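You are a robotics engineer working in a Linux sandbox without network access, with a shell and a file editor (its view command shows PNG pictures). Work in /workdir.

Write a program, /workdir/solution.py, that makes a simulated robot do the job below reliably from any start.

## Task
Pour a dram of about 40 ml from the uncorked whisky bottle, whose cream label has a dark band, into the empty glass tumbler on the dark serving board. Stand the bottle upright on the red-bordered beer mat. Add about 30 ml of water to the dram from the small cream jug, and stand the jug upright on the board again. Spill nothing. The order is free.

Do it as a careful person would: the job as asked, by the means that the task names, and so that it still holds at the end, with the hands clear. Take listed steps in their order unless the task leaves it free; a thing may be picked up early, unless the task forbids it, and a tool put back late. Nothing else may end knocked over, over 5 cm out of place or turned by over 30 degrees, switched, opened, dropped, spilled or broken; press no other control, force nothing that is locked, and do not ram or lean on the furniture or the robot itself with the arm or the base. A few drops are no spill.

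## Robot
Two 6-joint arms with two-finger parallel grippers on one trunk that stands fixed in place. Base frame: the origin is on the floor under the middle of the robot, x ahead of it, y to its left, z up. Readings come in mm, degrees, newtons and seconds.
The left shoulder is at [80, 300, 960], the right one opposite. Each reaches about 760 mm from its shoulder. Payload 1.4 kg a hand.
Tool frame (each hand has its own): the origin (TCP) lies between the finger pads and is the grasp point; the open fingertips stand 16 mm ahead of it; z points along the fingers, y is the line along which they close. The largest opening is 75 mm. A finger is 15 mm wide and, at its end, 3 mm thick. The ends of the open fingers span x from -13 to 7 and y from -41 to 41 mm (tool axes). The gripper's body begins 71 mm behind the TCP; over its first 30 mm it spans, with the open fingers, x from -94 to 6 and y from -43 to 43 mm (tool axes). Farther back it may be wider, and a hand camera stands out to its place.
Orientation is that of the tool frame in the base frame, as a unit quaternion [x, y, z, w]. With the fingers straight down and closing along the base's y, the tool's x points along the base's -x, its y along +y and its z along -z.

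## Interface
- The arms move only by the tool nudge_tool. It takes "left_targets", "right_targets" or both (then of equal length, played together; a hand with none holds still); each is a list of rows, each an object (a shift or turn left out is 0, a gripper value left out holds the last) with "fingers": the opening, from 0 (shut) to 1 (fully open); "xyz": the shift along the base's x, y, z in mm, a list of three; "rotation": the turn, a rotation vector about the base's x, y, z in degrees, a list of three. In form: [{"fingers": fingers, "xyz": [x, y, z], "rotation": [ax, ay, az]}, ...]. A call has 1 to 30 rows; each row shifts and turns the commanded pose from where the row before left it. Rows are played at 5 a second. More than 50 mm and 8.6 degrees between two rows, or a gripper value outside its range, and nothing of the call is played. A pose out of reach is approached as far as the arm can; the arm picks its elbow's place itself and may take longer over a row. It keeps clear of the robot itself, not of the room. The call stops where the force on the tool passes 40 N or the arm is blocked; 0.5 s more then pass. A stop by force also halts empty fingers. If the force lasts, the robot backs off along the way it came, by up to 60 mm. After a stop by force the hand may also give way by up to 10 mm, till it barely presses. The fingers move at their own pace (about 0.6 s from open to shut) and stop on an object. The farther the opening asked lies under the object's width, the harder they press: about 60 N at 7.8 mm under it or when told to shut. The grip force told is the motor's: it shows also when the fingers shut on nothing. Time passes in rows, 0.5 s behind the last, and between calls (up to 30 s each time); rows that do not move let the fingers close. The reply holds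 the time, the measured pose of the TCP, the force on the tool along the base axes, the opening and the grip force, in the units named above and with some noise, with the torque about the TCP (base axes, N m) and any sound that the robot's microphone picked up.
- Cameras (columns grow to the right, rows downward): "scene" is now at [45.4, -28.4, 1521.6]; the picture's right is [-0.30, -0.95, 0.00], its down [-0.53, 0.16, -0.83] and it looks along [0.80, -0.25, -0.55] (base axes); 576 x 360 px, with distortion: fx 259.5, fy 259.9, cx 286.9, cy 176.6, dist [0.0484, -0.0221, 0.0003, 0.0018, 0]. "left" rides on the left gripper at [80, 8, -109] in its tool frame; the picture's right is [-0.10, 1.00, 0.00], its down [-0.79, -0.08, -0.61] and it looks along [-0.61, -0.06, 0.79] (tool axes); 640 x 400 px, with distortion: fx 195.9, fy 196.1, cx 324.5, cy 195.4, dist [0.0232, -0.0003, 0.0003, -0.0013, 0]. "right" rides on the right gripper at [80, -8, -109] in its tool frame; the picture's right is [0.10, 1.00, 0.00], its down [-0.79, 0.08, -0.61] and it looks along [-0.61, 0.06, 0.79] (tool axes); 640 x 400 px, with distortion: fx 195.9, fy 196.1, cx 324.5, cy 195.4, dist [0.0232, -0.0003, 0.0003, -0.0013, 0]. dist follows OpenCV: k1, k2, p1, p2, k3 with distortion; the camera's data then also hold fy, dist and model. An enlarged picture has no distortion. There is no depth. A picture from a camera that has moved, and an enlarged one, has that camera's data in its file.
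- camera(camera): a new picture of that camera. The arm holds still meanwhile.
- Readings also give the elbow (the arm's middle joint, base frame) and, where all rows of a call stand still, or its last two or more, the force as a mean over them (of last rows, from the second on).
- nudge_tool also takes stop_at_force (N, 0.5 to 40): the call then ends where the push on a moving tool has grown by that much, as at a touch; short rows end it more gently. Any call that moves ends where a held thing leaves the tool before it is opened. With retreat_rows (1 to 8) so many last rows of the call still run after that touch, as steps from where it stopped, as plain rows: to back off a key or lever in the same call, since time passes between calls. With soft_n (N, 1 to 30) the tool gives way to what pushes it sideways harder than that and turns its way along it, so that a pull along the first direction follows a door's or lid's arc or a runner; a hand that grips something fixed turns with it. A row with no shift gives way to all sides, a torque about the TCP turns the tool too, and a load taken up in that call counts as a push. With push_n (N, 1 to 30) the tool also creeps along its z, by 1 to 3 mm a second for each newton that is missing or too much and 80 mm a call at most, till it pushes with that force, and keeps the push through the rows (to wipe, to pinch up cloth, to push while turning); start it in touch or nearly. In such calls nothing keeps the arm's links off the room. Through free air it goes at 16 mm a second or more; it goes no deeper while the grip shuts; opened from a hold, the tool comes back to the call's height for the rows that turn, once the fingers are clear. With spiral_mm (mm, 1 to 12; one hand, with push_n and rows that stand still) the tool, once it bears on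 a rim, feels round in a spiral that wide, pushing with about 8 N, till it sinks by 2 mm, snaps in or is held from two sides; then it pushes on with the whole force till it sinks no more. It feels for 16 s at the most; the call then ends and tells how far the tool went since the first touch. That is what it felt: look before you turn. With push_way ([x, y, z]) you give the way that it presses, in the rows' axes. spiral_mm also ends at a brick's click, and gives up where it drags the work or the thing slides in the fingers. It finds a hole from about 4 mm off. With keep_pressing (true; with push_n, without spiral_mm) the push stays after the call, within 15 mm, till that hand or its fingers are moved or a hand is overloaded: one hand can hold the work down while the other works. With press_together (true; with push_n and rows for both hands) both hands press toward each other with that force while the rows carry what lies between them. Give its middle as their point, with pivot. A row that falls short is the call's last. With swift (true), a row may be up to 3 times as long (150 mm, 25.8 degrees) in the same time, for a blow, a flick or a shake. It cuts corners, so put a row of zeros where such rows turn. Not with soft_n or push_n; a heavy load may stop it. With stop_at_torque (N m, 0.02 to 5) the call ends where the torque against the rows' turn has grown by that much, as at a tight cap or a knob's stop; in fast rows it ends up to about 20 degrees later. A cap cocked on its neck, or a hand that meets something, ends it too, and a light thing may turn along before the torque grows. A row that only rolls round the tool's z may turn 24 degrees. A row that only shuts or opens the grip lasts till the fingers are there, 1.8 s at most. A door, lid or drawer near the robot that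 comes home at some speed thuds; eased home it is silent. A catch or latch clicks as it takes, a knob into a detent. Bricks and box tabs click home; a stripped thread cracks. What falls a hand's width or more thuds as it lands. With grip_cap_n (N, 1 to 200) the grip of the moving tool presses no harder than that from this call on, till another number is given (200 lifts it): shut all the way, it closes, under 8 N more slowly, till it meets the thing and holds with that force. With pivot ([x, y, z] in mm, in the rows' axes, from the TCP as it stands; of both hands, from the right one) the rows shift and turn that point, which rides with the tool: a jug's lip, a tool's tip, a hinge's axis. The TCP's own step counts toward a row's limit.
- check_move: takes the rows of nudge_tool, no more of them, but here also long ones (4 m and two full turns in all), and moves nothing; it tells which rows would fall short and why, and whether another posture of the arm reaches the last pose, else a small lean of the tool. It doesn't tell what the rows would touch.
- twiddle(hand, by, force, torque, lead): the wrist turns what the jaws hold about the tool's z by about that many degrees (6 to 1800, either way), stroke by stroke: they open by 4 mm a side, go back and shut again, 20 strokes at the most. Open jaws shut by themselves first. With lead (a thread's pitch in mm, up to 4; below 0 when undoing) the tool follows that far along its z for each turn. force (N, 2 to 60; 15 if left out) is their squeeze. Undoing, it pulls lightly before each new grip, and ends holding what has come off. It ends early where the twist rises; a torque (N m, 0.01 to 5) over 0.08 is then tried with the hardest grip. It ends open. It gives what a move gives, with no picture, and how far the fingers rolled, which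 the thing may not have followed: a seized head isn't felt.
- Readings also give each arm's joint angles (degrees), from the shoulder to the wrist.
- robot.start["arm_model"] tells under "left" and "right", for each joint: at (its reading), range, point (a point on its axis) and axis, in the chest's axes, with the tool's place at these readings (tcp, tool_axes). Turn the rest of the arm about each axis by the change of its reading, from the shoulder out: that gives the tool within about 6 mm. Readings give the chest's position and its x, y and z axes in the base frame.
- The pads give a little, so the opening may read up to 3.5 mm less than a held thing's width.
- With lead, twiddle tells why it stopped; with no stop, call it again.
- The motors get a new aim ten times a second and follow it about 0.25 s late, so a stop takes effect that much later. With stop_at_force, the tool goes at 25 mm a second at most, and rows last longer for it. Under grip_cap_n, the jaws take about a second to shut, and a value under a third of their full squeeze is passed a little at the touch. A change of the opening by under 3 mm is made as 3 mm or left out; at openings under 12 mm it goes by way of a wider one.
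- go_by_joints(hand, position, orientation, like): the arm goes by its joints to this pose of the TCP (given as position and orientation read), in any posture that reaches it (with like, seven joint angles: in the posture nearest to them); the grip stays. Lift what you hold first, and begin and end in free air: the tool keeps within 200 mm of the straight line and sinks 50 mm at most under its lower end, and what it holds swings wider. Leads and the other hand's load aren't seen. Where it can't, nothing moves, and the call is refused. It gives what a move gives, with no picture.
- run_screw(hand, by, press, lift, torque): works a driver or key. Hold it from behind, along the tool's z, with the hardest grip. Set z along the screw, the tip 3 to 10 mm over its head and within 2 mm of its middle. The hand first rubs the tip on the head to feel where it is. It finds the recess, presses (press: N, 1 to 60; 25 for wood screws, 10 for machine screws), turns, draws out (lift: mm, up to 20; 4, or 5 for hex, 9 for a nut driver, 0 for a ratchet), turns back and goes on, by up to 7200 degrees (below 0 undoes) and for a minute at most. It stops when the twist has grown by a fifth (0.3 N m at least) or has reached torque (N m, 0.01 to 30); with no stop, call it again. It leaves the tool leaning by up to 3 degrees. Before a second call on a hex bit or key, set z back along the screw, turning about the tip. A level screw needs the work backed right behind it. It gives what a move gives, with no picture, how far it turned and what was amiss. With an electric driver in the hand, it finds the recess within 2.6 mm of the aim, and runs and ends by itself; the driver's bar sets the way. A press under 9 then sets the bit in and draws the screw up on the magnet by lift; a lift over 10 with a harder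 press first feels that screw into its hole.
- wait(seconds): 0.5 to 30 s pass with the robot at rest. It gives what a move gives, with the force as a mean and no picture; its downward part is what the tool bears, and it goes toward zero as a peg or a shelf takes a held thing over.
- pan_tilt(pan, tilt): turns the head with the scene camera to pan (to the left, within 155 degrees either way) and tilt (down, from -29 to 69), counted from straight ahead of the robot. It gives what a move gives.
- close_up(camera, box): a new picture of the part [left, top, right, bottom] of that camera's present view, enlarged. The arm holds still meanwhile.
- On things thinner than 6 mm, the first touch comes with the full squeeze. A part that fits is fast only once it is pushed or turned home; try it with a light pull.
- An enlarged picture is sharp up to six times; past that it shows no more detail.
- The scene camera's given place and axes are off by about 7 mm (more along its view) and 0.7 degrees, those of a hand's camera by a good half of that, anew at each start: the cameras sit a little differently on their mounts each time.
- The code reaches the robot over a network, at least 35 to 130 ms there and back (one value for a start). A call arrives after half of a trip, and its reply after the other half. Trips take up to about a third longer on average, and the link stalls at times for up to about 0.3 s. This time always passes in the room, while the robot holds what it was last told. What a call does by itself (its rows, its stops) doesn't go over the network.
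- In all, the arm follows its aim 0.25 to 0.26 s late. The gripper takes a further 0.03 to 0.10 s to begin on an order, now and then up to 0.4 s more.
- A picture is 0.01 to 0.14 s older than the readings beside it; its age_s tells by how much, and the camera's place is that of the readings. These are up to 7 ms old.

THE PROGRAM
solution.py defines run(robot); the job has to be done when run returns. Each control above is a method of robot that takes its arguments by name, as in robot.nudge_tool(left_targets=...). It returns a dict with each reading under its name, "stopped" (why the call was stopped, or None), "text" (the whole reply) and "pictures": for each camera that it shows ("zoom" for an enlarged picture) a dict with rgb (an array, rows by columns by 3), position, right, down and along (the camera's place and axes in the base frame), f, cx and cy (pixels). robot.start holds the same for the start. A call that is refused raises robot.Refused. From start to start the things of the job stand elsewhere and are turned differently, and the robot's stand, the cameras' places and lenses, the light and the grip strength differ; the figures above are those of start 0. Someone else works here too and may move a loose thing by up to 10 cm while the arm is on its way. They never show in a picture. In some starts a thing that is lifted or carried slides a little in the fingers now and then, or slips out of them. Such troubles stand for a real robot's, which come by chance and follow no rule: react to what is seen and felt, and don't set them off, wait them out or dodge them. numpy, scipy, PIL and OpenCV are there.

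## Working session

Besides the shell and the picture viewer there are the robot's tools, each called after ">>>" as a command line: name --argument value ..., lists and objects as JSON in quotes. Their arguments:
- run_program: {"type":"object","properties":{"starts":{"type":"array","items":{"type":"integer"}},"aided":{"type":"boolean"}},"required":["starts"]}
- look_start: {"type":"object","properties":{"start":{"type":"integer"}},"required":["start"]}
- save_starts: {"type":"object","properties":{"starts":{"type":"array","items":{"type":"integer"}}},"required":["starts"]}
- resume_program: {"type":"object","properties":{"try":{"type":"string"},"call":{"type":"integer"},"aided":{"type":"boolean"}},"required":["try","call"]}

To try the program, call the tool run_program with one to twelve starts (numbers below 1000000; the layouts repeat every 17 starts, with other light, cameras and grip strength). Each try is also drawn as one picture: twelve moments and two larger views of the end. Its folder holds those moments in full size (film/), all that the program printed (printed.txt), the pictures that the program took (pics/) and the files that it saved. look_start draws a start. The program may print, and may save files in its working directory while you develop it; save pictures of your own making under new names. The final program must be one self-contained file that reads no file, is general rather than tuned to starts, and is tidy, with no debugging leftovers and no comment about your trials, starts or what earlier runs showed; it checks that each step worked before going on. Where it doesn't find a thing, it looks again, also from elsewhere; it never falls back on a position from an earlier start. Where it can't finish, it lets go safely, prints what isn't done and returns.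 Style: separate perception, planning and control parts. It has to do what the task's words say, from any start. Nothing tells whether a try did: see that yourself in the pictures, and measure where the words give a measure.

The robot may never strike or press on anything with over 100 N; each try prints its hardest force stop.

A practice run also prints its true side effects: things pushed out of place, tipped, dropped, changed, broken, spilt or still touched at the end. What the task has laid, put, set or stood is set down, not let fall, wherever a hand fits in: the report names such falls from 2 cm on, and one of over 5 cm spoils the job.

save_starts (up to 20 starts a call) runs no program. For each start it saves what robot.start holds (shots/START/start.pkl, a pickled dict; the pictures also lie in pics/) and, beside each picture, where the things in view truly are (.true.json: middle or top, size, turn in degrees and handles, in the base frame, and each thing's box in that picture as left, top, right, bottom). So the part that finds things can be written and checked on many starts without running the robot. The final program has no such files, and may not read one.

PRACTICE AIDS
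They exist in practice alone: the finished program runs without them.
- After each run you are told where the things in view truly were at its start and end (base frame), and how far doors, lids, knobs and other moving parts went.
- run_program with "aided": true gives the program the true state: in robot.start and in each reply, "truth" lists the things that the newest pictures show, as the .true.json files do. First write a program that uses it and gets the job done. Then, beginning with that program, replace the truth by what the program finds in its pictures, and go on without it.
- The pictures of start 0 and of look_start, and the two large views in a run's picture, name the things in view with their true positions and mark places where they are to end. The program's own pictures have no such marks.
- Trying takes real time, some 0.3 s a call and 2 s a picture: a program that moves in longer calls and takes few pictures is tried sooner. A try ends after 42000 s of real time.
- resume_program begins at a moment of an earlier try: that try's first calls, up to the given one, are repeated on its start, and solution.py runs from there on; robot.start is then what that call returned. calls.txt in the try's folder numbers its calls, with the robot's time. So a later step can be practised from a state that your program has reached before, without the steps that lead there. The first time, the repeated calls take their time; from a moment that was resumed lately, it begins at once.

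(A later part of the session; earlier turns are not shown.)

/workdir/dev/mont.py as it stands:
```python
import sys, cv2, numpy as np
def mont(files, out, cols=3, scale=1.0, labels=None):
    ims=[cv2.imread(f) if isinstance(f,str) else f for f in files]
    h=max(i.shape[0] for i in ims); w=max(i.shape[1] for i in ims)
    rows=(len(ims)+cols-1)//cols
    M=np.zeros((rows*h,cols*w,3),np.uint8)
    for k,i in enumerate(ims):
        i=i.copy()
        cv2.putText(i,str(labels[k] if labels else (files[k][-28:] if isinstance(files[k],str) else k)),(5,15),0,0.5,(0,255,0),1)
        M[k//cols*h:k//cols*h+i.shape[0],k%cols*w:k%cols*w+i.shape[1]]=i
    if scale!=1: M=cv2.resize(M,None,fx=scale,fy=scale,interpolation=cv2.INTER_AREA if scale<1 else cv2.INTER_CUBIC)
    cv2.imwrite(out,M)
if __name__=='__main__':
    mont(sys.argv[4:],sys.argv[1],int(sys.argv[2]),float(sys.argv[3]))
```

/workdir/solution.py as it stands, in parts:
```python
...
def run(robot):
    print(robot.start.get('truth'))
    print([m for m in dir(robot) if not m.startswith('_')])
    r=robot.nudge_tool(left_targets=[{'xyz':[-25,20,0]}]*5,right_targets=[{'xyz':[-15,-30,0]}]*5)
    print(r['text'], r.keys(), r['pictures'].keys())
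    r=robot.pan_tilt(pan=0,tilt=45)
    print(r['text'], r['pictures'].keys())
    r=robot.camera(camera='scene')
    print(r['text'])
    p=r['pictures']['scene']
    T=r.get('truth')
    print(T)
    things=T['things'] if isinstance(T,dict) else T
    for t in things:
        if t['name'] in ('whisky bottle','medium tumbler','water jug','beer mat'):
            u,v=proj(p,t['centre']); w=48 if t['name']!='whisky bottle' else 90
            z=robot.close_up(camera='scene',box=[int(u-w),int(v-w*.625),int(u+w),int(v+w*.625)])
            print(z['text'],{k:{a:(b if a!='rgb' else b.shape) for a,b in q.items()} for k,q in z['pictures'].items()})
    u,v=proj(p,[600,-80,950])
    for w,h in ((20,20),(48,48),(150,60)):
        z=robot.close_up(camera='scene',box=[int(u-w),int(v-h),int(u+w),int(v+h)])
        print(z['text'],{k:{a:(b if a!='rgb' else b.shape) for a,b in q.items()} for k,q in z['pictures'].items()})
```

```bash
cd /workdir; ls -R runs/003_start2; cut -c1-600 runs/003_start2/printed.txt | head -60; cat runs/003_start2/calls.txt; python3 dev/mont.py dev/m1.png 3 1 runs/003_start2/pics/*.png
```

```text
runs/003_start2:
calls.txt
film
film.png
pics
printed.txt
solution.py

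runs/003_start2/film:
00_0s.png
01_0s.png
02_0s.png
03_3s.png
04_3s.png
05_3s.png
06_3s.png
07_3s.png
08_3s.png
09_3s.png
10_3s.png
11_3s.png

runs/003_start2/pics:
000_left.json
000_left.png
000_right.json
000_right.png
000_scene.json
000_scene.png
003_scene.json
003_scene.png
004_zoom.json
004_zoom.png
005_zoom.json
005_zoom.png
006_zoom.json
006_zoom.png
007_zoom.json
007_zoom.png
008_zoom.json
008_zoom.png
009_zoom.json
009_zoom.png
010_zoom.json
010_zoom.png
[{'name': 'whisky bottle', 'centre': [628.0, 171.0, 1040.0], 'size': [65.0, 65.0, 274.0], 'yaw': 38.0, 'tilt': 0, 'foot_top_z': [903.0, 1177.0]}, {'name': 'medium tumbler', 'centre': [543.0, -18.0, 975.0], 'size': [68.0, 68.0, 88.0], 'yaw': -69.0, 'tilt': 0, 'foot_top_z': [931.0, 1019.0]}, {'name': 'beer mat', 'centre': [505.0, 265.0, 904.0], 'size': [94.0, 94.0, 2.0], 'yaw': -165.0, 'tilt': 0, 'foot_top_z': [903.0, 905.0]}, {'name': 'water jug', 'centre': [567.0, -167.0, 974.0], 'size': [105.0, 73.0, 86.0], 'yaw': -97.0, 'tilt': 0, 'foot_top_z': [931.0, 1017.0], 'handles': [[561.0, -212.0, 98
['Refused', 'start']
time_s: 1.6
left_position: [184.5, 405.4, 884.4]
left_orientation: [-0.001, 1.0, 0.006, 0.003]
left_wrist_force: [4.1, 1.9, -0.6]
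left_ft_torque: [0.07, 0.02, 0.07]
left_opening: 75.0
left_grasp_force: 0.0
left_joint angles: [-31.7, -12.8, 0.0, 138.1, 54.1, 90.4, -31.6]
left_elbow: [27.1, 280.1, 1216.9]
right_position: [227.7, -451.1, 884.7]
right_orientation: [0.002, 1.0, -0.001, -0.003]
right_wrist_force: [-1.8, 1.4, -1.4]
right_ft_torque: [-0.07, 0.01, -0.09]
right_opening: 75.0
right_grasp_force: 0.1
right_joint angles: [-35.4, 1.9, 0.0, 124.9, 53.3, 90.2, -35.2]
right_elbow: [84.0, -317.0, 1224.1]
left joints allow a turn about the tool's z of: [80.0, -30.0]
right joints allow a turn about the tool's z of: [170.0, -80.0]
chest position: [-0.0, 0.1, 959.9]
chest axes: [[1.0, 0.0, 0.0], [0.0, 1.0, 0.0], [0.0, 0.0, 1.0]]
head pan, tilt: [10.0, 45.5] dict_keys(['stopped', 'text', 'time_s', 'left_position', 'left_orientation', 'left_wrist_force', 'left_ft_torque', 'left_opening', 'left_grasp_force', 'left_joint angles', 'left_elbow', 'right_position', 'right_orientation', 'right_wrist_force', 'right_ft_torque', 'right_opening', 'right_grasp_force', 'right_joint angles', 'right_elbow', "left joints allow a turn about the tool's z of", "right joints allow a turn about the tool's z of", 'chest position', 'chest axes', 'head pan, tilt', 'truth', 'pictures']) dict_keys([])
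time_s: 2.7
left_position: [184.4, 405.4, 884.4]
left_orientation: [-0.001, 1.0, 0.006, 0.003]
left_wrist_force: [3.6, 0.8, 1.1]
left_ft_torque: [0.08, 0.01, -0.02]
left_opening: 75.0
left_grasp_force: 0.1
left_joint angles: [-31.7, -12.8, 0.0, 138.1, 54.1, 90.4, -31.6]
left_elbow: [27.1, 280.1, 1216.9]
right_position: [227.7, -451.1, 884.7]
right_orientation: [0.003, 1.0, -0.001, -0.003]
right_wrist_force: [-1.3, 1.7, -0.1]
right_ft_torque: [-0.06, 0.0, -0.03]
right_opening: 75.0
right_grasp_force: 0.0
right_joint angles: [-35.5, 1.9, 0.0, 124.9, 53.3, 90.2, -35.2]
right_elbow: [84.0, -317.0, 1224.1]
chest position: [-0.0, 0.1, 959.9]
chest axes: [[1.0, 0.0, 0.0], [0.0, 1.0, 0.0], [0.0, 0.0, 1.0]]
head pan, tilt: [0.1, 45.0] dict_keys([])
taken
[{'name': 'whisky bottle', 'centre': [628.0, 171.0, 1040.0], 'size': [65.0, 65.0, 274.0], 'yaw': 38.0, 'tilt': 0, 'foot_top_z': [903.0, 1177.0]}, {'name': 'medium tumbler', 'centre': [543.0, -18.0, 975.0], 'size': [68.0, 68.0, 88.0], 'yaw': -69.0, 'tilt': 0, 'foot_top_z': [931.0, 1019.0]}, {'name': 'beer mat', 'centre': [505.0, 265.0, 904.0], 'size': [94.0, 94.0, 2.0], 'yaw': -165.0, 'tilt': 0, 'foot_top_z': [903.0, 905.0]}, {'name': 'water jug', 'centre': [567.0, -167.0, 974.0], 'size': [105.0, 73.0, 86.0], 'yaw': -97.0, 'tilt': 0, 'foot_top_z': [931.0, 1017.0], 'handles': [[561.0, -212.0, 98
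3.22 times; it has an f, cx and cy of its own {'zoom': {'position': array([4.1100e+01, 1.0000e-01, 1.5032e+03]), 'right': array([ 8.e-04, -1.e+00,  0.e+00]), 'down': array([-7.073e-01, -6.000e-04, -7.069e-01]), 'along': array([ 7.069e-01,  6.000e-04, -7.073e-01]), 'f': 741.2, 'cx': 455.8, 'cy': 267.0, 'age_s': 0.016, 'rgb': (358, 576, 3)}}
5.99 times; it has an f, cx and cy of its own {'zoom': {'position': array([4.1100e+01, 1.0000e-01, 1.5032e+03]), 'right': array([ 8.e-04, -1.e+00,  0.e+00]), 'down': array([-7.073e-01, -6.000e-04, -7.069e-01]), 'along': array([ 7.069e-01,  6.000e-04, -7.073e-01]), 'f': 1377.1, 'cx': 257.7, 'cy': 146.7, 'age_s': 0.032, 'rgb': (358, 576, 3)}}
6.00 times; it has an f, cx and cy of its own {'zoom': {'position': array([4.1100e+01, 1.0000e-01, 1.5032e+03]), 'right': array([ 8.e-04, -1.e+00,  0.e+00]), 'down': array([-7.073e-01, -6.000e-04, -7.069e-01]), 'along': array([ 7.069e-01,  6.000e-04, -7.073e-01]), 'f': 1381.0, 'cx': 775.7, 'cy': 9.3, 'age_s': 0.016, 'rgb': (358, 576, 3)}}
5.99 times; it has an f, cx and cy of its own {'zoom': {'position': array([4.1100e+01, 1.0000e-01, 1.5032e+03]), 'right': array([ 8.e-04, -1.e+00,  0.e+00]), 'down': array([-7.073e-01, -6.000e-04, -7.069e-01]), 'along': array([ 7.069e-01,  6.000e-04, -7.073e-01]), 'f': 1377.1, 'cx': -14.9, 'cy': 176.9, 'age_s': 0.032, 'rgb': (358, 576, 3)}}
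8.99 times; it has an f, cx and cy of its own {'zoom': {'position': array([4.1100e+01, 1.0000e-01, 1.5032e+03]), 'right': array([ 8.e-04, -1.e+00,  0.e+00]), 'down': array([-7.073e-01, -6.000e-04, -7.069e-01]), 'along': array([ 7.069e-01,  6.000e-04, -7.073e-01]), 'f': 2067.1, 'cx': 80.9, 'cy': 193.6, 'age_s': 0.016, 'rgb': (358, 576, 3)}}
3.75 times; it has an f, cx and cy of its own {'zoom': {'position': array([4.1100e+01, 1.0000e-01, 1.5032e+03]), 'right': array([ 8.e-04, -1.e+00,  0.e+00]), 'down': array([-7.073e-01, -6.000e-04, -7.069e-01]), 'along': array([ 7.069e-01,  6.000e-04, -7.073e-01]), 'f': 861.4, 'cx': 202.2, 'cy': 185.1, 'age_s': 0.033, 'rgb': (358, 576, 3)}}
1.95 times; it has an f, cx and cy of its own {'zoom': {'position': array([4.1100e+01, 1.0000e-01, 1.5032e+03]), 'right': array([ 8.e-04, -1.e+00,  0.e+00]), 'down': array([-7.073e-01, -6.000e-04, -7.069e-01]), 'along': array([ 7.069e-01,  6.000e-04, -7.073e-01]), 'f': 449.4, 'cx': 245.6, 'cy': 182.1, 'age_s': 0.016, 'rgb': (358, 576, 3)}}
1 1.6 s nudge_tool
2 2.7 s pan_tilt
3 2.8 s camera
4 2.8 s close_up
5 2.9 s close_up
6 2.9 s close_up
7 3.0 s close_up
8 3.0 s close_up
9 3.1 s close_up
10 3.1 s close_up
```

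View /workdir/dev/m1.png

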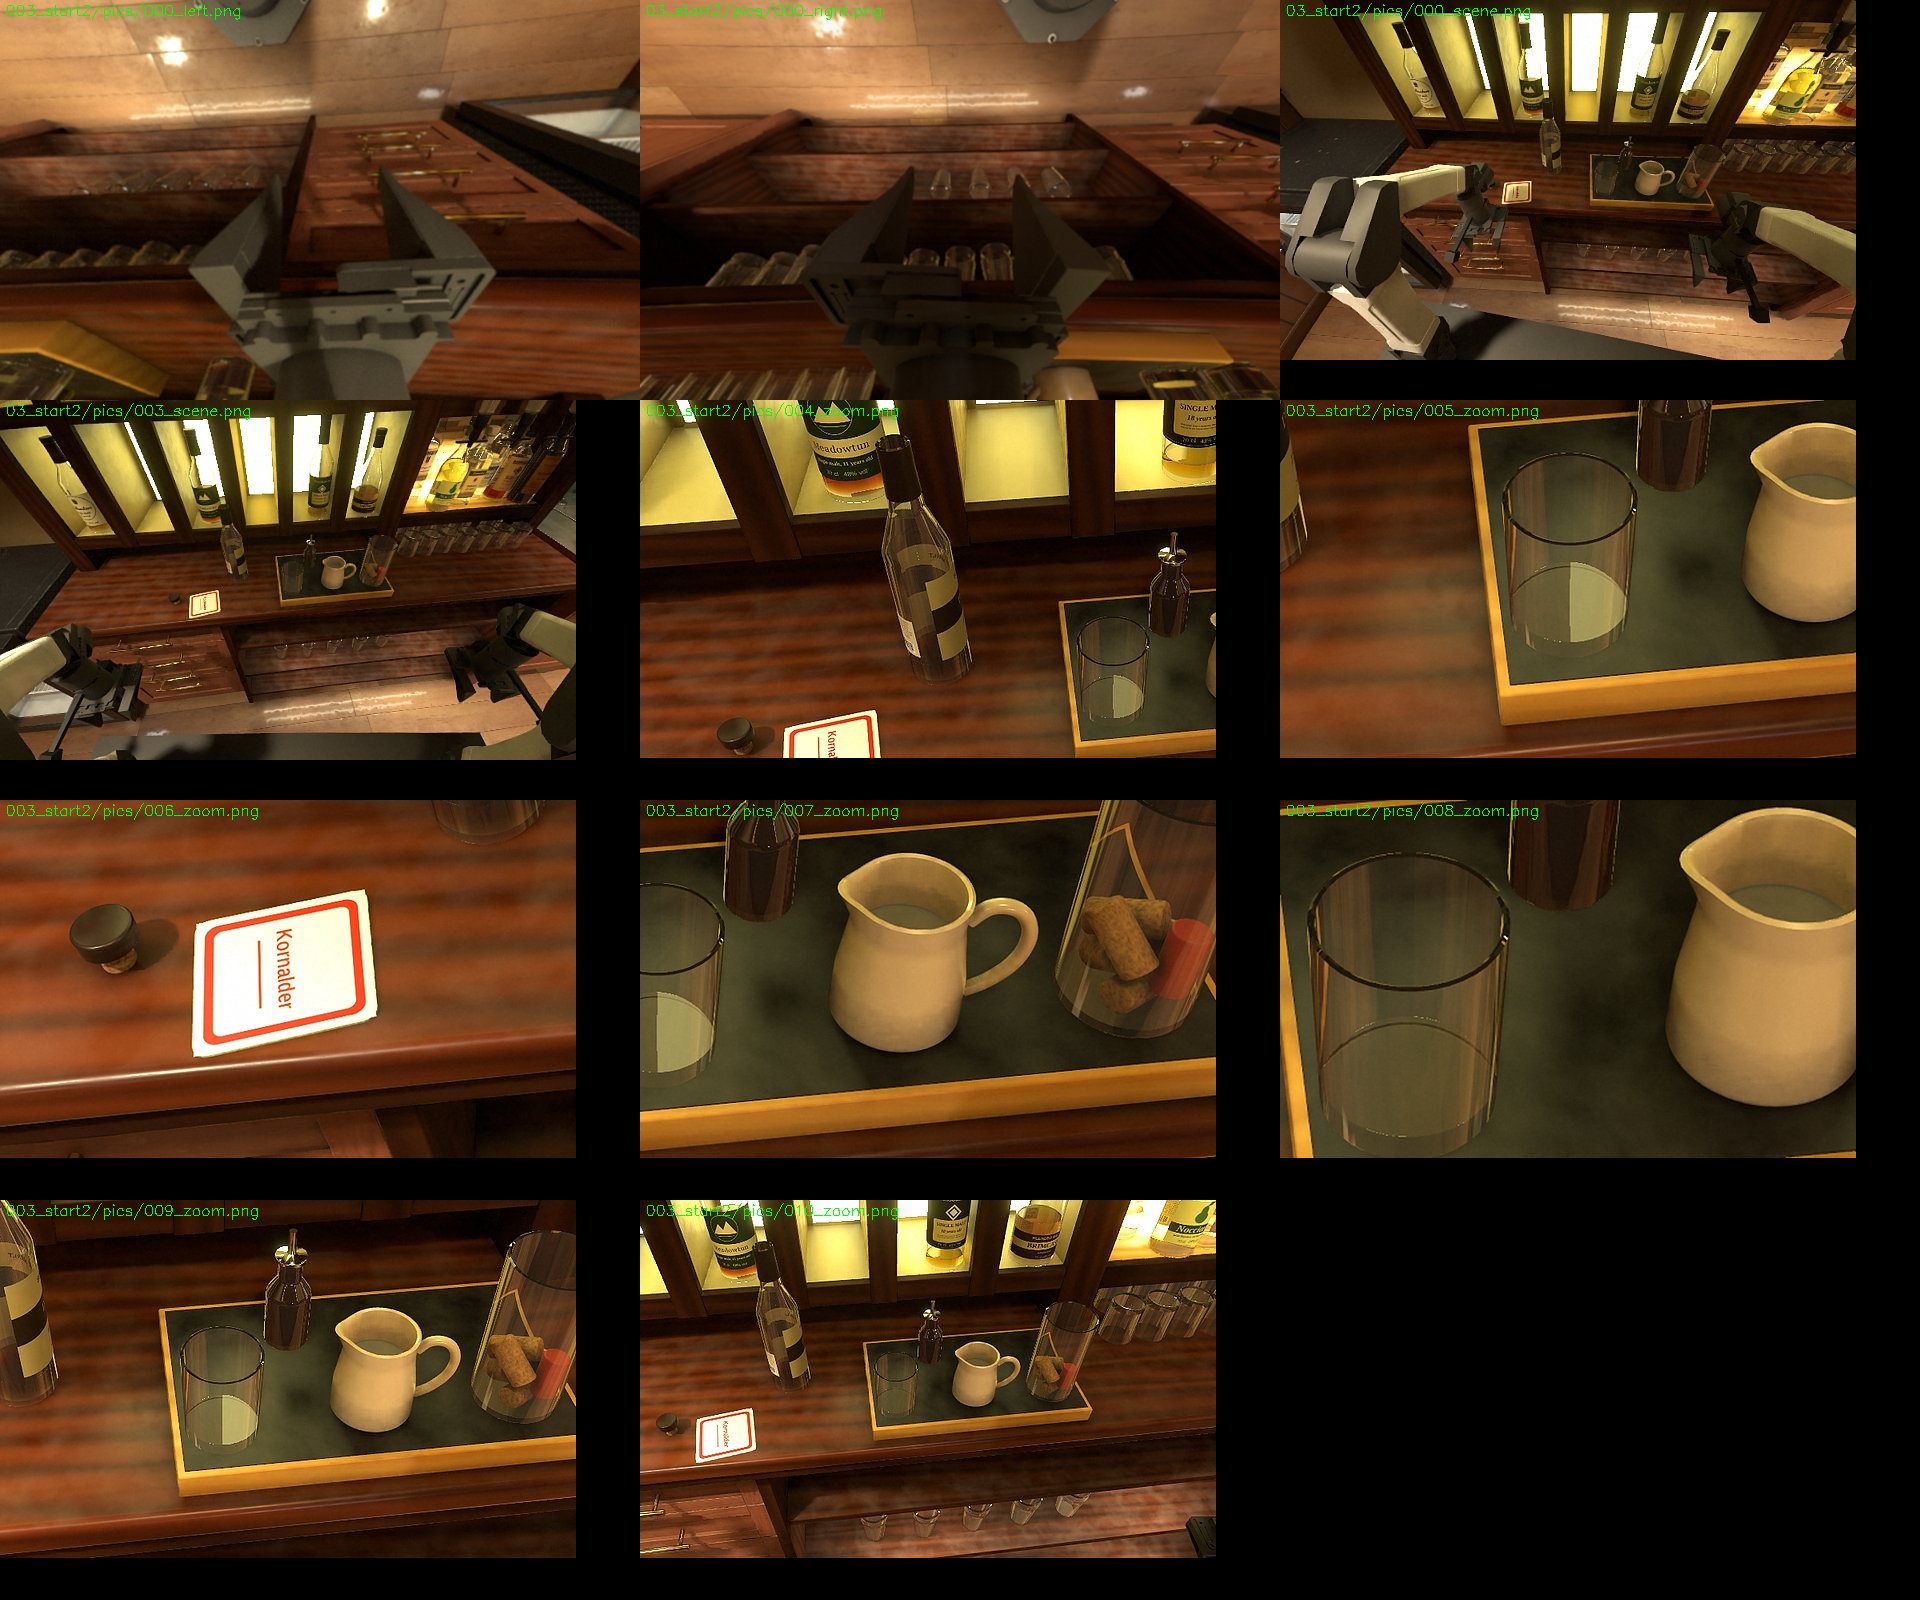

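View /workdir/runs/003_start2/film.png

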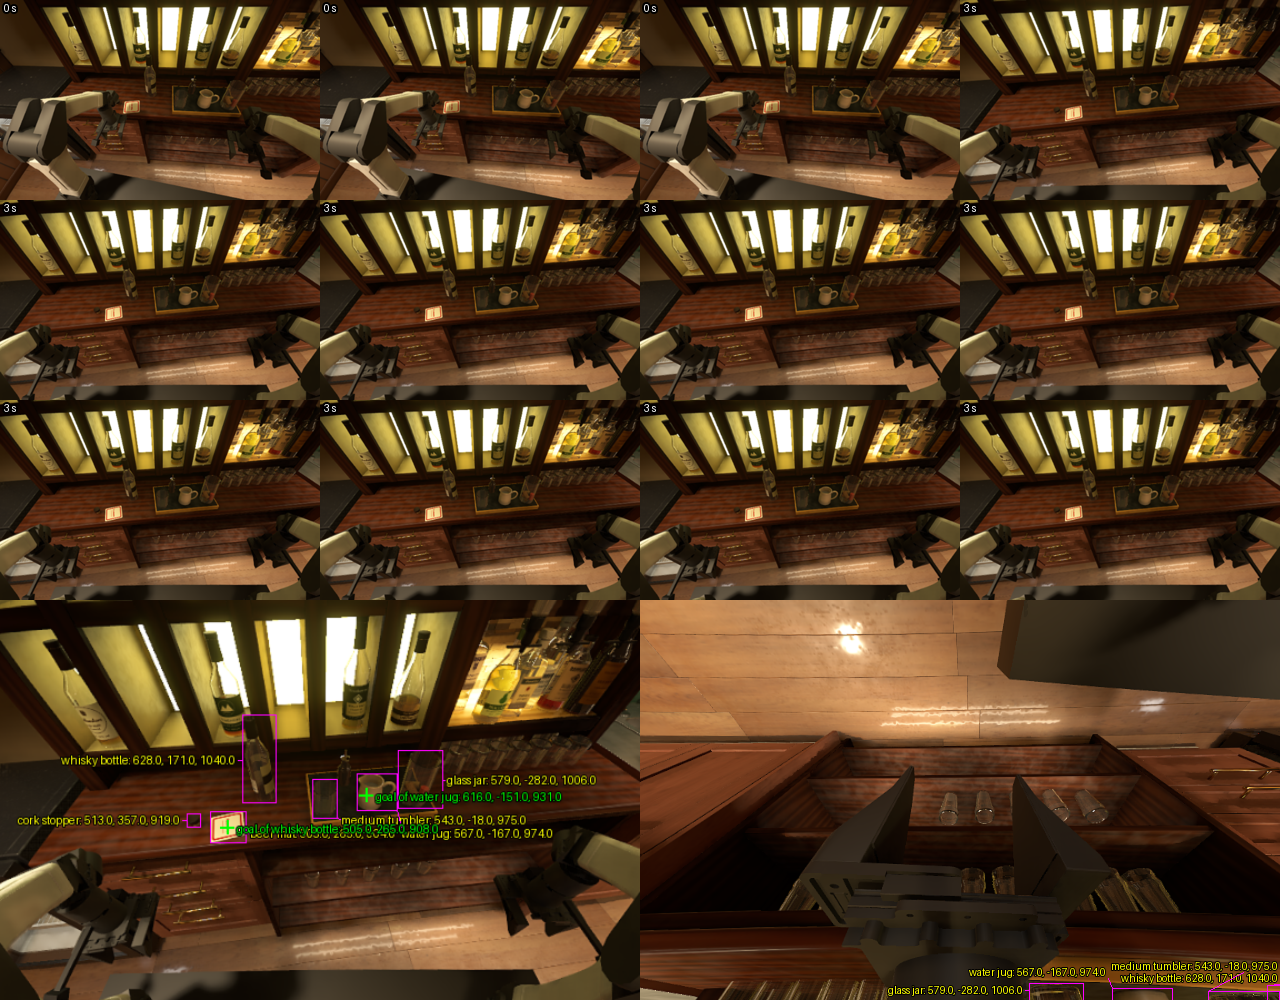

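```bash
cd /workdir; cat > dev/base0.py <<'E'
import numpy as np, pickle, json, cv2
from scipy.spatial.transform import Rotation as Rot
UP=np.array([0,0,1.])
def unit(v):
    v=np.asarray(v,float); return v/np.linalg.norm(v,axis=-1,keepdims=True)
def turn(v): return Rot.from_rotvec(np.asarray(v,float),degrees=True).as_matrix()
def turn_of(R): return Rot.from_matrix(R).as_rotvec(degrees=True)
def hand_axes(heading,pitch,roll=0):
    level=np.array([[0,0,1.],[0,1,0],[-1,0,0]])
    return turn([0,0,heading])@turn([0,pitch,0])@level@turn([0,0,roll])
def proj(p, X):
    d=np.asarray(X,float)-p['position']
    x=d@p['right']/(d@p['along']); y=d@p['down']/(d@p['along'])
    if 'dist' in p:
        k1,k2,p1,p2,k3=p['dist']; r2=x*x+y*y; s=1+k1*r2+k2*r2*r2
        x,y=x*s+2*p1*x*y+p2*(r2+2*x*x), y*s+p1*(r2+2*y*y)+2*p2*x*y
    return np.stack([p['cx']+p['f']*x, p['cy']+p.get('fy',p['f'])*y],-1)
class Rig:
    def __init__(s,robot):
        s.robot=robot; s.r=robot.start; s.log=[]; s.n=0
        s.cmd={h:s.pose(h) for h in('left','right')}
        s.truth={}
        s.note(robot.start,'start',0)
    def note(s,r,tag,inc=1):
        s.n+=inc
        if 'left_position' in r: s.r=r
        for t in r.get('truth') or []:
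            if 'centre' in t: s.truth[t['name']]=t
        s.log.append(dict(n=s.n,tag=tag,r={k:v for k,v in s.r.items() if k not in('pictures','text')},truth=dict(s.truth),cmd=dict(s.cmd),pics={k:{a:b for a,b in p.items() if a!='rgb'} for k,p in r['pictures'].items()}))
        return r
    def pose(s,h): return np.array(s.r[h+'_position']),Rot.from_quat(s.r[h+'_orientation']).as_matrix()
    def move(s,goals,fingers=None,step=30,ang=6,**kw):
        n=1
        for h,(p,R) in goals.items():
            p0,R0=s.cmd[h]
            n=max(n,int(np.ceil(np.linalg.norm(p-p0)/step)),int(np.ceil(np.linalg.norm(turn_of(R@R0.T))/ang)))
        rows={}
        for h,(p,R) in goals.items():
            p0,R0=s.cmd[h]
            row={'xyz':((np.array(p)-p0)/n).tolist(),'rotation':(turn_of(R@R0.T)/n).tolist()}
            if fingers is not None: row['fingers']=fingers
            rows[h+'_targets']=[row]*n
            s.cmd[h]=(np.array(p,float),R)
        for i in range(0,n,30):
            r=s.note(s.robot.nudge_tool(**{k:v[i:i+30] for k,v in rows.items()},**kw),'move')
            if r['stopped']: print('STOP',r['stopped']); break
        for h in goals: s.report(h)
        return r
    def report(s,h):
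        p,R=s.pose(h); pc,Rc=s.cmd[h]
        print(s.n,s.r['time_s'],h,p,'err',(p-pc).round(1),turn_of(R@Rc.T).round(1),'F',s.r[h+'_wrist_force'],'q',s.r[h+'_joint angles'],'open',s.r[h+'_opening'],s.r[h+'_grasp_force'])
    def cam(s,c,tag=''):
        return s.note(s.robot.camera(camera=c),tag or c)['pictures'][c]
    def zoom(s,c,p,X,z,tag=''):
        u,v=proj(p,X); H,W=p['rgb'].shape[:2]; w=W/2/z; h=H/2/z
        u=np.clip(u,w,W-w); v=np.clip(v,h,H-h)
        return s.note(s.robot.close_up(camera=c,box=[float(u-w),float(v-h),float(u+w),float(v+h)]),tag or c+'_zoom')['pictures']['zoom']
    def save(s): pickle.dump(s.log,open('log.pkl','wb'))
E
cat > dev/e1.py <<'E'
def run(robot):
    g=Rig(robot)
    try:
        g.move({'left':([290,340,960],hand_axes(0,90)),'right':([280,-340,960],hand_axes(0,90))})
        g.move({'left':([300,420,1080],hand_axes(-20,55)),'right':([300,-420,1080],hand_axes(25,55))})
        g.note(robot.pan_tilt(pan=0,tilt=42),'pt')
        p=g.cam('scene')
        z=750/p['f']
        g.zoom('scene',p,[600,200,1020],z,'tileL'); g.zoom('scene',p,[600,-150,980],z,'tileR')
        T=g.truth
        for n,t in T.items(): print(n,t)
        for n,zz in (('whisky bottle',3.3),('medium tumbler',6),('water jug',6),('beer mat',6)):
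            if n in T: g.zoom('scene',p,T[n]['centre'],zz,n)
        g.cam('left'); g.cam('right')
        if 'whisky bottle' in T and 'medium tumbler' in T:
            b=np.array(T['whisky bottle']['centre']); hd=np.degrees(np.arctan2(b[1]-300,b[0]-60)); d=turn([0,0,hd])[:,0]
            t=np.array(T['medium tumbler']['centre'])
            g.move({'left':(np.r_[(b-130*d)[:2],1040],hand_axes(hd,20)),'right':([400,t[1]-90,1030],hand_axes(30,50))})
            q=g.cam('left'); g.zoom('left',q,b,1.5,'L bottle')
            q=g.cam('right'); g.zoom('right',q,t,4,'R tumbler')
            if 'water jug' in T: g.zoom('right',q,T['water jug']['centre'],4,'R jug')
            g.cam('scene')
    finally: g.save()
E
cat dev/base0.py dev/e1.py > solution.py
```

```text
(no output)
```

>>> run_program --starts '[0,1,2]' --aided true

```text
start 0: the program ran to its end; ended at 10 s after 19 calls; force stops 0; side effects: none; picture: runs/004_start0/film.png
truly, at the start (base frame, mm): 
truly, at the end (base frame, mm): whisky bottle middle [675.0, 17.0, 1040.0], turned -34.0 degrees; medium tumbler middle [563.0, -149.0, 975.0], turned -11.0 degrees; beer mat middle [685.0, 162.0, 904.0], turned -155.0 degrees; water jug middle [562.0, -262.0, 974.0], turned 68.0 degrees; cork stopper middle [589.0, 253.0, 919.0], turned -95.0 degrees; glass jar middle [536.0, -387.0, 1006.0], turned -95.0 degrees; serving board middle [596.0, -264.0, 917.0], turned -95.0 degrees; dasher top middle [652.0, -205.0, 1034.0], turned -95.0 degrees; dasher bottle middle [652.0, -205.0, 978.0], turned -95.0 degrees; whisky bottle middle [838.0, 111.0, 1175.0], turned -100.0 degrees; cork stopper middle [838.0, 111.0, 1308.0], turned -100.0 degrees; whisky bottle middle [792.0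, -266.0, 1188.0], turned -95.0 degrees; whisky bottle middle [778.0, -436.0, 1166.0], turned -85.0 degrees
1 1.6 left [291.6 338.  958.9] err [ 1.6 -2.  -1.1] [ 0.2  0.  -0.2] F [3.1, -0.3, 0.1] q [-7.7, 1.5, 0.0, 107.9, 70.5, 90.2, -7.8] open 75.1 0.0
1 1.6 right [ 277.9 -339.4  955.9] err [-2.1  0.6 -4.1] [-0.3  0.9  0.3] F [-2.3, 1.4, -3.8] q [-8.3, -0.4, 0.0, 110.7, 70.6, 90.4, -8.6] open 75.1 0.1
2 3.9 left [ 299.1  420.3 1078.7] err [-0.9  0.3 -1.3] [0.3 0.4 0.3] F [0.7, -1.6, -1.2] q [-37.2, -10.9, 0.0, 93.6, 76.6, 61.6, -51.6] open 75.1 0.1
2 3.9 right [ 298.7 -420.5 1078.2] err [-1.3 -0.5 -1.8] [-0.5  0.2 -0.2] F [-1.4, 4.5, -5.5] q [-37.8, -9.6, 0.0, 92.4, 79.2, 59.9, -57.8] open 75.1 0.1
whisky bottle {'name': 'whisky bottle', 'centre': [675.0, 17.0, 1040.0], 'size': [65.0, 65.0, 274.0], 'yaw': -34.0, 'tilt': 0, 'foot_top_z': [903.0, 1177.0]}
medium tumbler {'name': 'medium tumbler', 'centre': [563.0, -149.0, 975.0], 'size': [68.0, 68.0, 88.0], 'yaw': -11.0, 'tilt': 0, 'foot_top_z': [931.0, 1019.0]}
beer mat {'name': 'beer mat', 'centre': [685.0, 162.0, 904.0], 'size': [94.0, 94.0, 2.0], 'yaw': -155.0, 'tilt': 0, 'foot_top_z': [903.0, 905.0]}
water jug {'name': 'water jug', 'centre': [562.0, -262.0, 974.0], 'size': [105.0, 73.0, 86.0], 'yaw': 68.0, 'tilt': 0, 'foot_top_z': [931.0, 1017.0], 'handles': [[579.0, -220.0, 986.0]]}
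glass jar {'name': 'glass jar', 'centre': [536.0, -387.0, 1006.0], 'size': [78.0, 78.0, 150.0], 'yaw': -95.0, 'tilt': 0, 'foot_top_z': [931.0, 1081.0]}
cork stopper {'name': 'cork stopper', 'centre': [589.0, 253.0, 919.0], 'size': [32.0, 32.0, 32.0], 'yaw': -95.0, 'tilt': 0, 'foot_top_z': [903.0, 935.0]}
serving board {'name': 'serving board', 'centre': [596.0, -264.0, 917.0], 'size': [365.0, 220.0, 28.0], 'yaw': -95.0, 'tilt': 0, 'foot_top_z': [903.0, 931.0]}
dasher bottle {'name': 'dasher bottle', 'centre': [652.0, -205.0, 978.0], 'size': [42.0, 42.0, 94.0], 'yaw': -95.0, 'tilt': 0, 'foot_top_z': [931.0, 1025.0]}
dasher top {'name': 'dasher top', 'centre': [652.0, -205.0, 1034.0], 'size': [30.0, 30.0, 42.0], 'yaw': -95.0, 'tilt': 0, 'foot_top_z': [1013.0, 1055.0]}
13 9.5 left [ 552.3   74.5 1036.8] err [-4.6  3.2 -3.2] [ 0.2  0.4 -0.2] F [-5.0, 3.4, -1.4] q [24.5, 14.3, 0.0, 101.8, -5.7, 89.7, -0.2] open 75.1 0.0
13 9.5 right [ 400.1 -239.  1033. ] err [0.1 0.  3. ] [-0.2 -0.4  0.1] F [2.1, -1.1, 2.7] q [5.2, -8.6, 0.0, 106.4, 44.5, 74.5, -19.7] open 75.1 0.0

start 1: the program ran to its end; ended at 10 s after 19 calls; force stops 0; side effects: none; picture: runs/004_start1/film.png
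truly, at the start (base frame, mm): 
truly, at the end (base frame, mm): whisky bottle middle [584.0, 121.0, 1040.0], turned 122.0 degrees; medium tumbler middle [596.0, -145.0, 975.0], turned -126.0 degrees; beer mat middle [709.0, 111.0, 904.0], turned 144.0 degrees; water jug middle [553.0, -254.0, 974.0], turned -97.0 degrees; cork stopper middle [627.0, 239.0, 919.0], turned -97.0 degrees; glass jar middle [550.0, -398.0, 1006.0], turned -97.0 degrees; serving board middle [615.0, -278.0, 917.0], turned -97.0 degrees; dasher top middle [672.0, -221.0, 1034.0], turned -97.0 degrees; dasher bottle middle [672.0, -221.0, 978.0], turned -97.0 degrees; whisky bottle middle [871.0, 88.0, 1175.0], turned -102.0 degrees; whisky bottle middle [810.0, -287.0, 1188.0], turned -97.0 degrees
1 1.6 left [292.9 340.8 959.9] err [ 2.9  0.8 -0.1] [ 0.3 -0.1 -0.1] F [1.8, -0.1, -0.4] q [-8.2, 1.8, 0.0, 107.4, 70.7, 90.3, -8.2] open 75.1 0.0
1 1.6 right [ 283.3 -339.8  959.4] err [ 3.3  0.2 -0.6] [ 0.1 -0.5 -0.2] F [4.7, 1.0, 1.7] q [-8.6, -0.5, 0.0, 109.7, 70.4, 89.8, -8.4] open 75.1 0.2
2 3.9 left [ 300.1  420.6 1078.7] err [ 0.1  0.6 -1.3] [0.4 0.1 0.2] F [0.6, -0.5, -0.4] q [-37.1, -11.1, 0.0, 93.8, 76.2, 61.6, -51.7] open 75.1 0.0
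2 3.9 right [ 299.2 -420.3 1078.6] err [-0.8 -0.3 -1.4] [-0.3  0.  -0.4] F [-2.0, 5.4, -5.5] q [-37.9, -9.5, 0.0, 92.3, 79.2, 59.7, -57.7] open 75.1 0.1
whisky bottle {'name': 'whisky bottle', 'centre': [584.0, 121.0, 1040.0], 'size': [65.0, 65.0, 274.0], 'yaw': 122.0, 'tilt': 0, 'foot_top_z': [903.0, 1177.0]}
medium tumbler {'name': 'medium tumbler', 'centre': [596.0, -145.0, 975.0], 'size': [68.0, 68.0, 88.0], 'yaw': -126.0, 'tilt': 0, 'foot_top_z': [931.0, 1019.0]}
beer mat {'name': 'beer mat', 'centre': [709.0, 111.0, 904.0], 'size': [94.0, 94.0, 2.0], 'yaw': 144.0, 'tilt': 0, 'foot_top_z': [903.0, 905.0]}
water jug {'name': 'water jug', 'centre': [553.0, -254.0, 974.0], 'size': [105.0, 73.0, 86.0], 'yaw': -97.0, 'tilt': 0, 'foot_top_z': [931.0, 1017.0], 'handles': [[547.0, -299.0, 986.0]]}
glass jar {'name': 'glass jar', 'centre': [550.0, -398.0, 1006.0], 'size': [78.0, 78.0, 150.0], 'yaw': -97.0, 'tilt': 0, 'foot_top_z': [931.0, 1081.0]}
serving board {'name': 'serving board', 'centre': [615.0, -278.0, 917.0], 'size': [365.0, 220.0, 28.0], 'yaw': -97.0, 'tilt': 0, 'foot_top_z': [903.0, 931.0]}
cork stopper {'name': 'cork stopper', 'centre': [627.0, 239.0, 919.0], 'size': [32.0, 32.0, 32.0], 'yaw': -97.0, 'tilt': 0, 'foot_top_z': [903.0, 935.0]}
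dasher bottle {'name': 'dasher bottle', 'centre': [672.0, -221.0, 978.0], 'size': [42.0, 42.0, 94.0], 'yaw': -97.0, 'tilt': 0, 'foot_top_z': [931.0, 1025.0]}
dasher top {'name': 'dasher top', 'centre': [672.0, -221.0, 1034.0], 'size': [30.0, 30.0, 42.0], 'yaw': -97.0, 'tilt': 0, 'foot_top_z': [1013.0, 1055.0]}
13 9.0 left [ 459.7  163.2 1045.2] err [-1.3  0.2  5.2] [-0.  -0.3 -0.1] F [-3.6, 1.5, 1.0] q [18.9, -12.3, 0.0, 127.5, -5.5, 90.1, -0.2] open 75.1 0.1
13 9.0 right [ 399.2 -235.8 1034.5] err [-0.8 -0.8  4.5] [ 0.  -0.4  0.1] F [-1.0, -0.5, -0.5] q [5.7, -8.6, 0.0, 106.2, 44.7, 74.7, -19.2] open 75.1 0.1

start 2: the program ran to its end; ended at 8 s after 19 calls; force stops 0; side effects: none; picture: runs/004_start2/film.png
truly, at the start (base frame, mm): whisky bottle middle [628.0, 171.0, 1040.0], turned 38.0 degrees; medium tumbler middle [543.0, -18.0, 975.0], turned -69.0 degrees; beer mat middle [505.0, 265.0, 904.0], turned -165.0 degrees; water jug middle [567.0, -167.0, 974.0], turned -97.0 degrees; cork stopper middle [513.0, 357.0, 919.0], turned -84.0 degrees; glass jar middle [579.0, -282.0, 1006.0], turned -84.0 degrees; serving board middle [616.0, -151.0, 917.0], turned -84.0 degrees; top bar drawer middle [646.0, 516.0, 752.0], slid to 0.0 (shut 0.0, open 415.0); dasher bottle middle [659.0, -83.0, 978.0], turned -84.0 degrees; dasher top middle [659.0, -83.0, 1034.0], turned -84.0 degrees
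truly, at the end (base frame, mm): whisky bottle middle [628.0, 171.0, 1040.0], turned 38.0 degrees; medium tumbler middle [543.0, -18.0, 975.0], turned -69.0 degrees; beer mat middle [505.0, 265.0, 904.0], turned -165.0 degrees; water jug middle [567.0, -167.0, 974.0], turned -97.0 degrees; cork stopper middle [513.0, 357.0, 919.0], turned -84.0 degrees; serving board middle [616.0, -151.0, 917.0], turned -84.0 degrees; glass jar middle [579.0, -282.0, 1006.0], turned -84.0 degrees; dasher top middle [659.0, -83.0, 1034.0], turned -84.0 degrees; dasher bottle middle [659.0, -83.0, 978.0], turned -84.0 degrees; whisky bottle middle [784.0, 263.0, 1175.0], turned -89.0 degrees; cork stopper middle [784.0, 263.0, 1308.0], turned -89.0 degrees; whisky bottle middle [808.0, -116.0, 1188.0], turned -84.0 degrees; top bar drawer middle [646.0, 516.0, 752.0], slid to 0.0 (shut 0.0, open 415.0)
truly, parts that move: top bar drawer slides from 0 (shut) to 415 (open) mm: 0 at the start, 0 to 0 on the way, 0 at the end
55.8] err [-2.1 -2.1 -4.2] [0.2 0.6 0.2] F [0.2, -0.1, -3.6] q [-7.8, 1.4, 0.0, 108.8, 70.4, 90.3, -7.6] open 75.0 0.0
1 1.2 right [ 279.5 -337.4  956.8] err [-0.5  2.6 -3.2] [ 0.1  0.5 -0.3] F [-0.1, 0.2, -2.3] q [-8.2, -0.6, 0.0, 110.5, 70.5, 90.0, -7.9] open 75.0 0.1
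2 3.3 left [ 299.2  419.1 1077.7] err [-0.8 -0.9 -2.3] [0.1 0.4 0.3] F [0.7, -2.0, -3.8] q [-37.0, -11.0, 0.0, 93.9, 76.5, 61.6, -51.5] open 75.0 0.1
2 3.3 right [ 299.  -418.7 1079.2] err [-1.   1.3 -0.8] [-0.3  0.  -0. ] F [0.3, 2.1, -2.1] q [-37.6, -9.6, 0.0, 92.2, 79.4, 59.6, -57.8] open 75.0 0.1
whisky bottle {'name': 'whisky bottle', 'centre': [628.0, 171.0, 1040.0], 'size': [65.0, 65.0, 274.0], 'yaw': 38.0, 'tilt': 0, 'foot_top_z': [903.0, 1177.0]}
medium tumbler {'name': 'medium tumbler', 'centre': [543.0, -18.0, 975.0], 'size': [68.0, 68.0, 88.0], 'yaw': -69.0, 'tilt': 0, 'foot_top_z': [931.0, 1019.0]}
beer mat {'name': 'beer mat', 'centre': [505.0, 265.0, 904.0], 'size': [94.0, 94.0, 2.0], 'yaw': -165.0, 'tilt': 0, 'foot_top_z': [903.0, 905.0]}
water jug {'name': 'water jug', 'centre': [567.0, -167.0, 974.0], 'size': [105.0, 73.0, 86.0], 'yaw': -97.0, 'tilt': 0, 'foot_top_z': [931.0, 1017.0], 'handles': [[561.0, -212.0, 986.0]]}
cork stopper {'name': 'cork stopper', 'centre': [513.0, 357.0, 919.0], 'size': [32.0, 32.0, 32.0], 'yaw': -84.0, 'tilt': 0, 'foot_top_z': [903.0, 935.0]}
glass jar {'name': 'glass jar', 'centre': [579.0, -282.0, 1006.0], 'size': [78.0, 78.0, 150.0], 'yaw': -84.0, 'tilt': 0, 'foot_top_z': [931.0, 1081.0]}
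serving board {'name': 'serving board', 'centre': [616.0, -151.0, 917.0], 'size': [365.0, 220.0, 28.0], 'yaw': -84.0, 'tilt': 0, 'foot_top_z': [903.0, 931.0]}
top bar drawer {'name': 'top bar drawer', 'centre': [646.0, 516.0, 752.0], 'handles': [[428.0, 494.0, 768.0]], 'moves': 'slides', 'axis': [-0.99, -0.1, 0.0], 'now': 0.0, 'shut_open': [0.0, 415.0]}
dasher bottle {'name': 'dasher bottle', 'centre': [659.0, -83.0, 978.0], 'size': [42.0, 42.0, 94.0], 'yaw': -84.0, 'tilt': 0, 'foot_top_z': [931.0, 1025.0]}
dasher top {'name': 'dasher top', 'centre': [659.0, -83.0, 1034.0], 'size': [30.0, 30.0, 42.0], 'yaw': -84.0, 'tilt': 0, 'foot_top_z': [1013.0, 1055.0]}
13 7.9 left [ 500.2  200.8 1042.4] err [-1.   1.   2.4] [ 0.5  0.2 -0.2] F [-2.7, 1.8, 0.6] q [12.7, -5.4, 0.0, 122.0, -6.3, 89.9, -0.5] open 75.0 0.0
13 7.9 right [ 396.9 -108.7 1028.4] err [-3.1 -0.7 -1.6] [-0.2  0.7  0.2] F [-3.0, -3.0, -2.6] q [29.4, -0.4, 0.0, 99.9, 41.3, 89.4, -0.5] open 75.0 0.1
```

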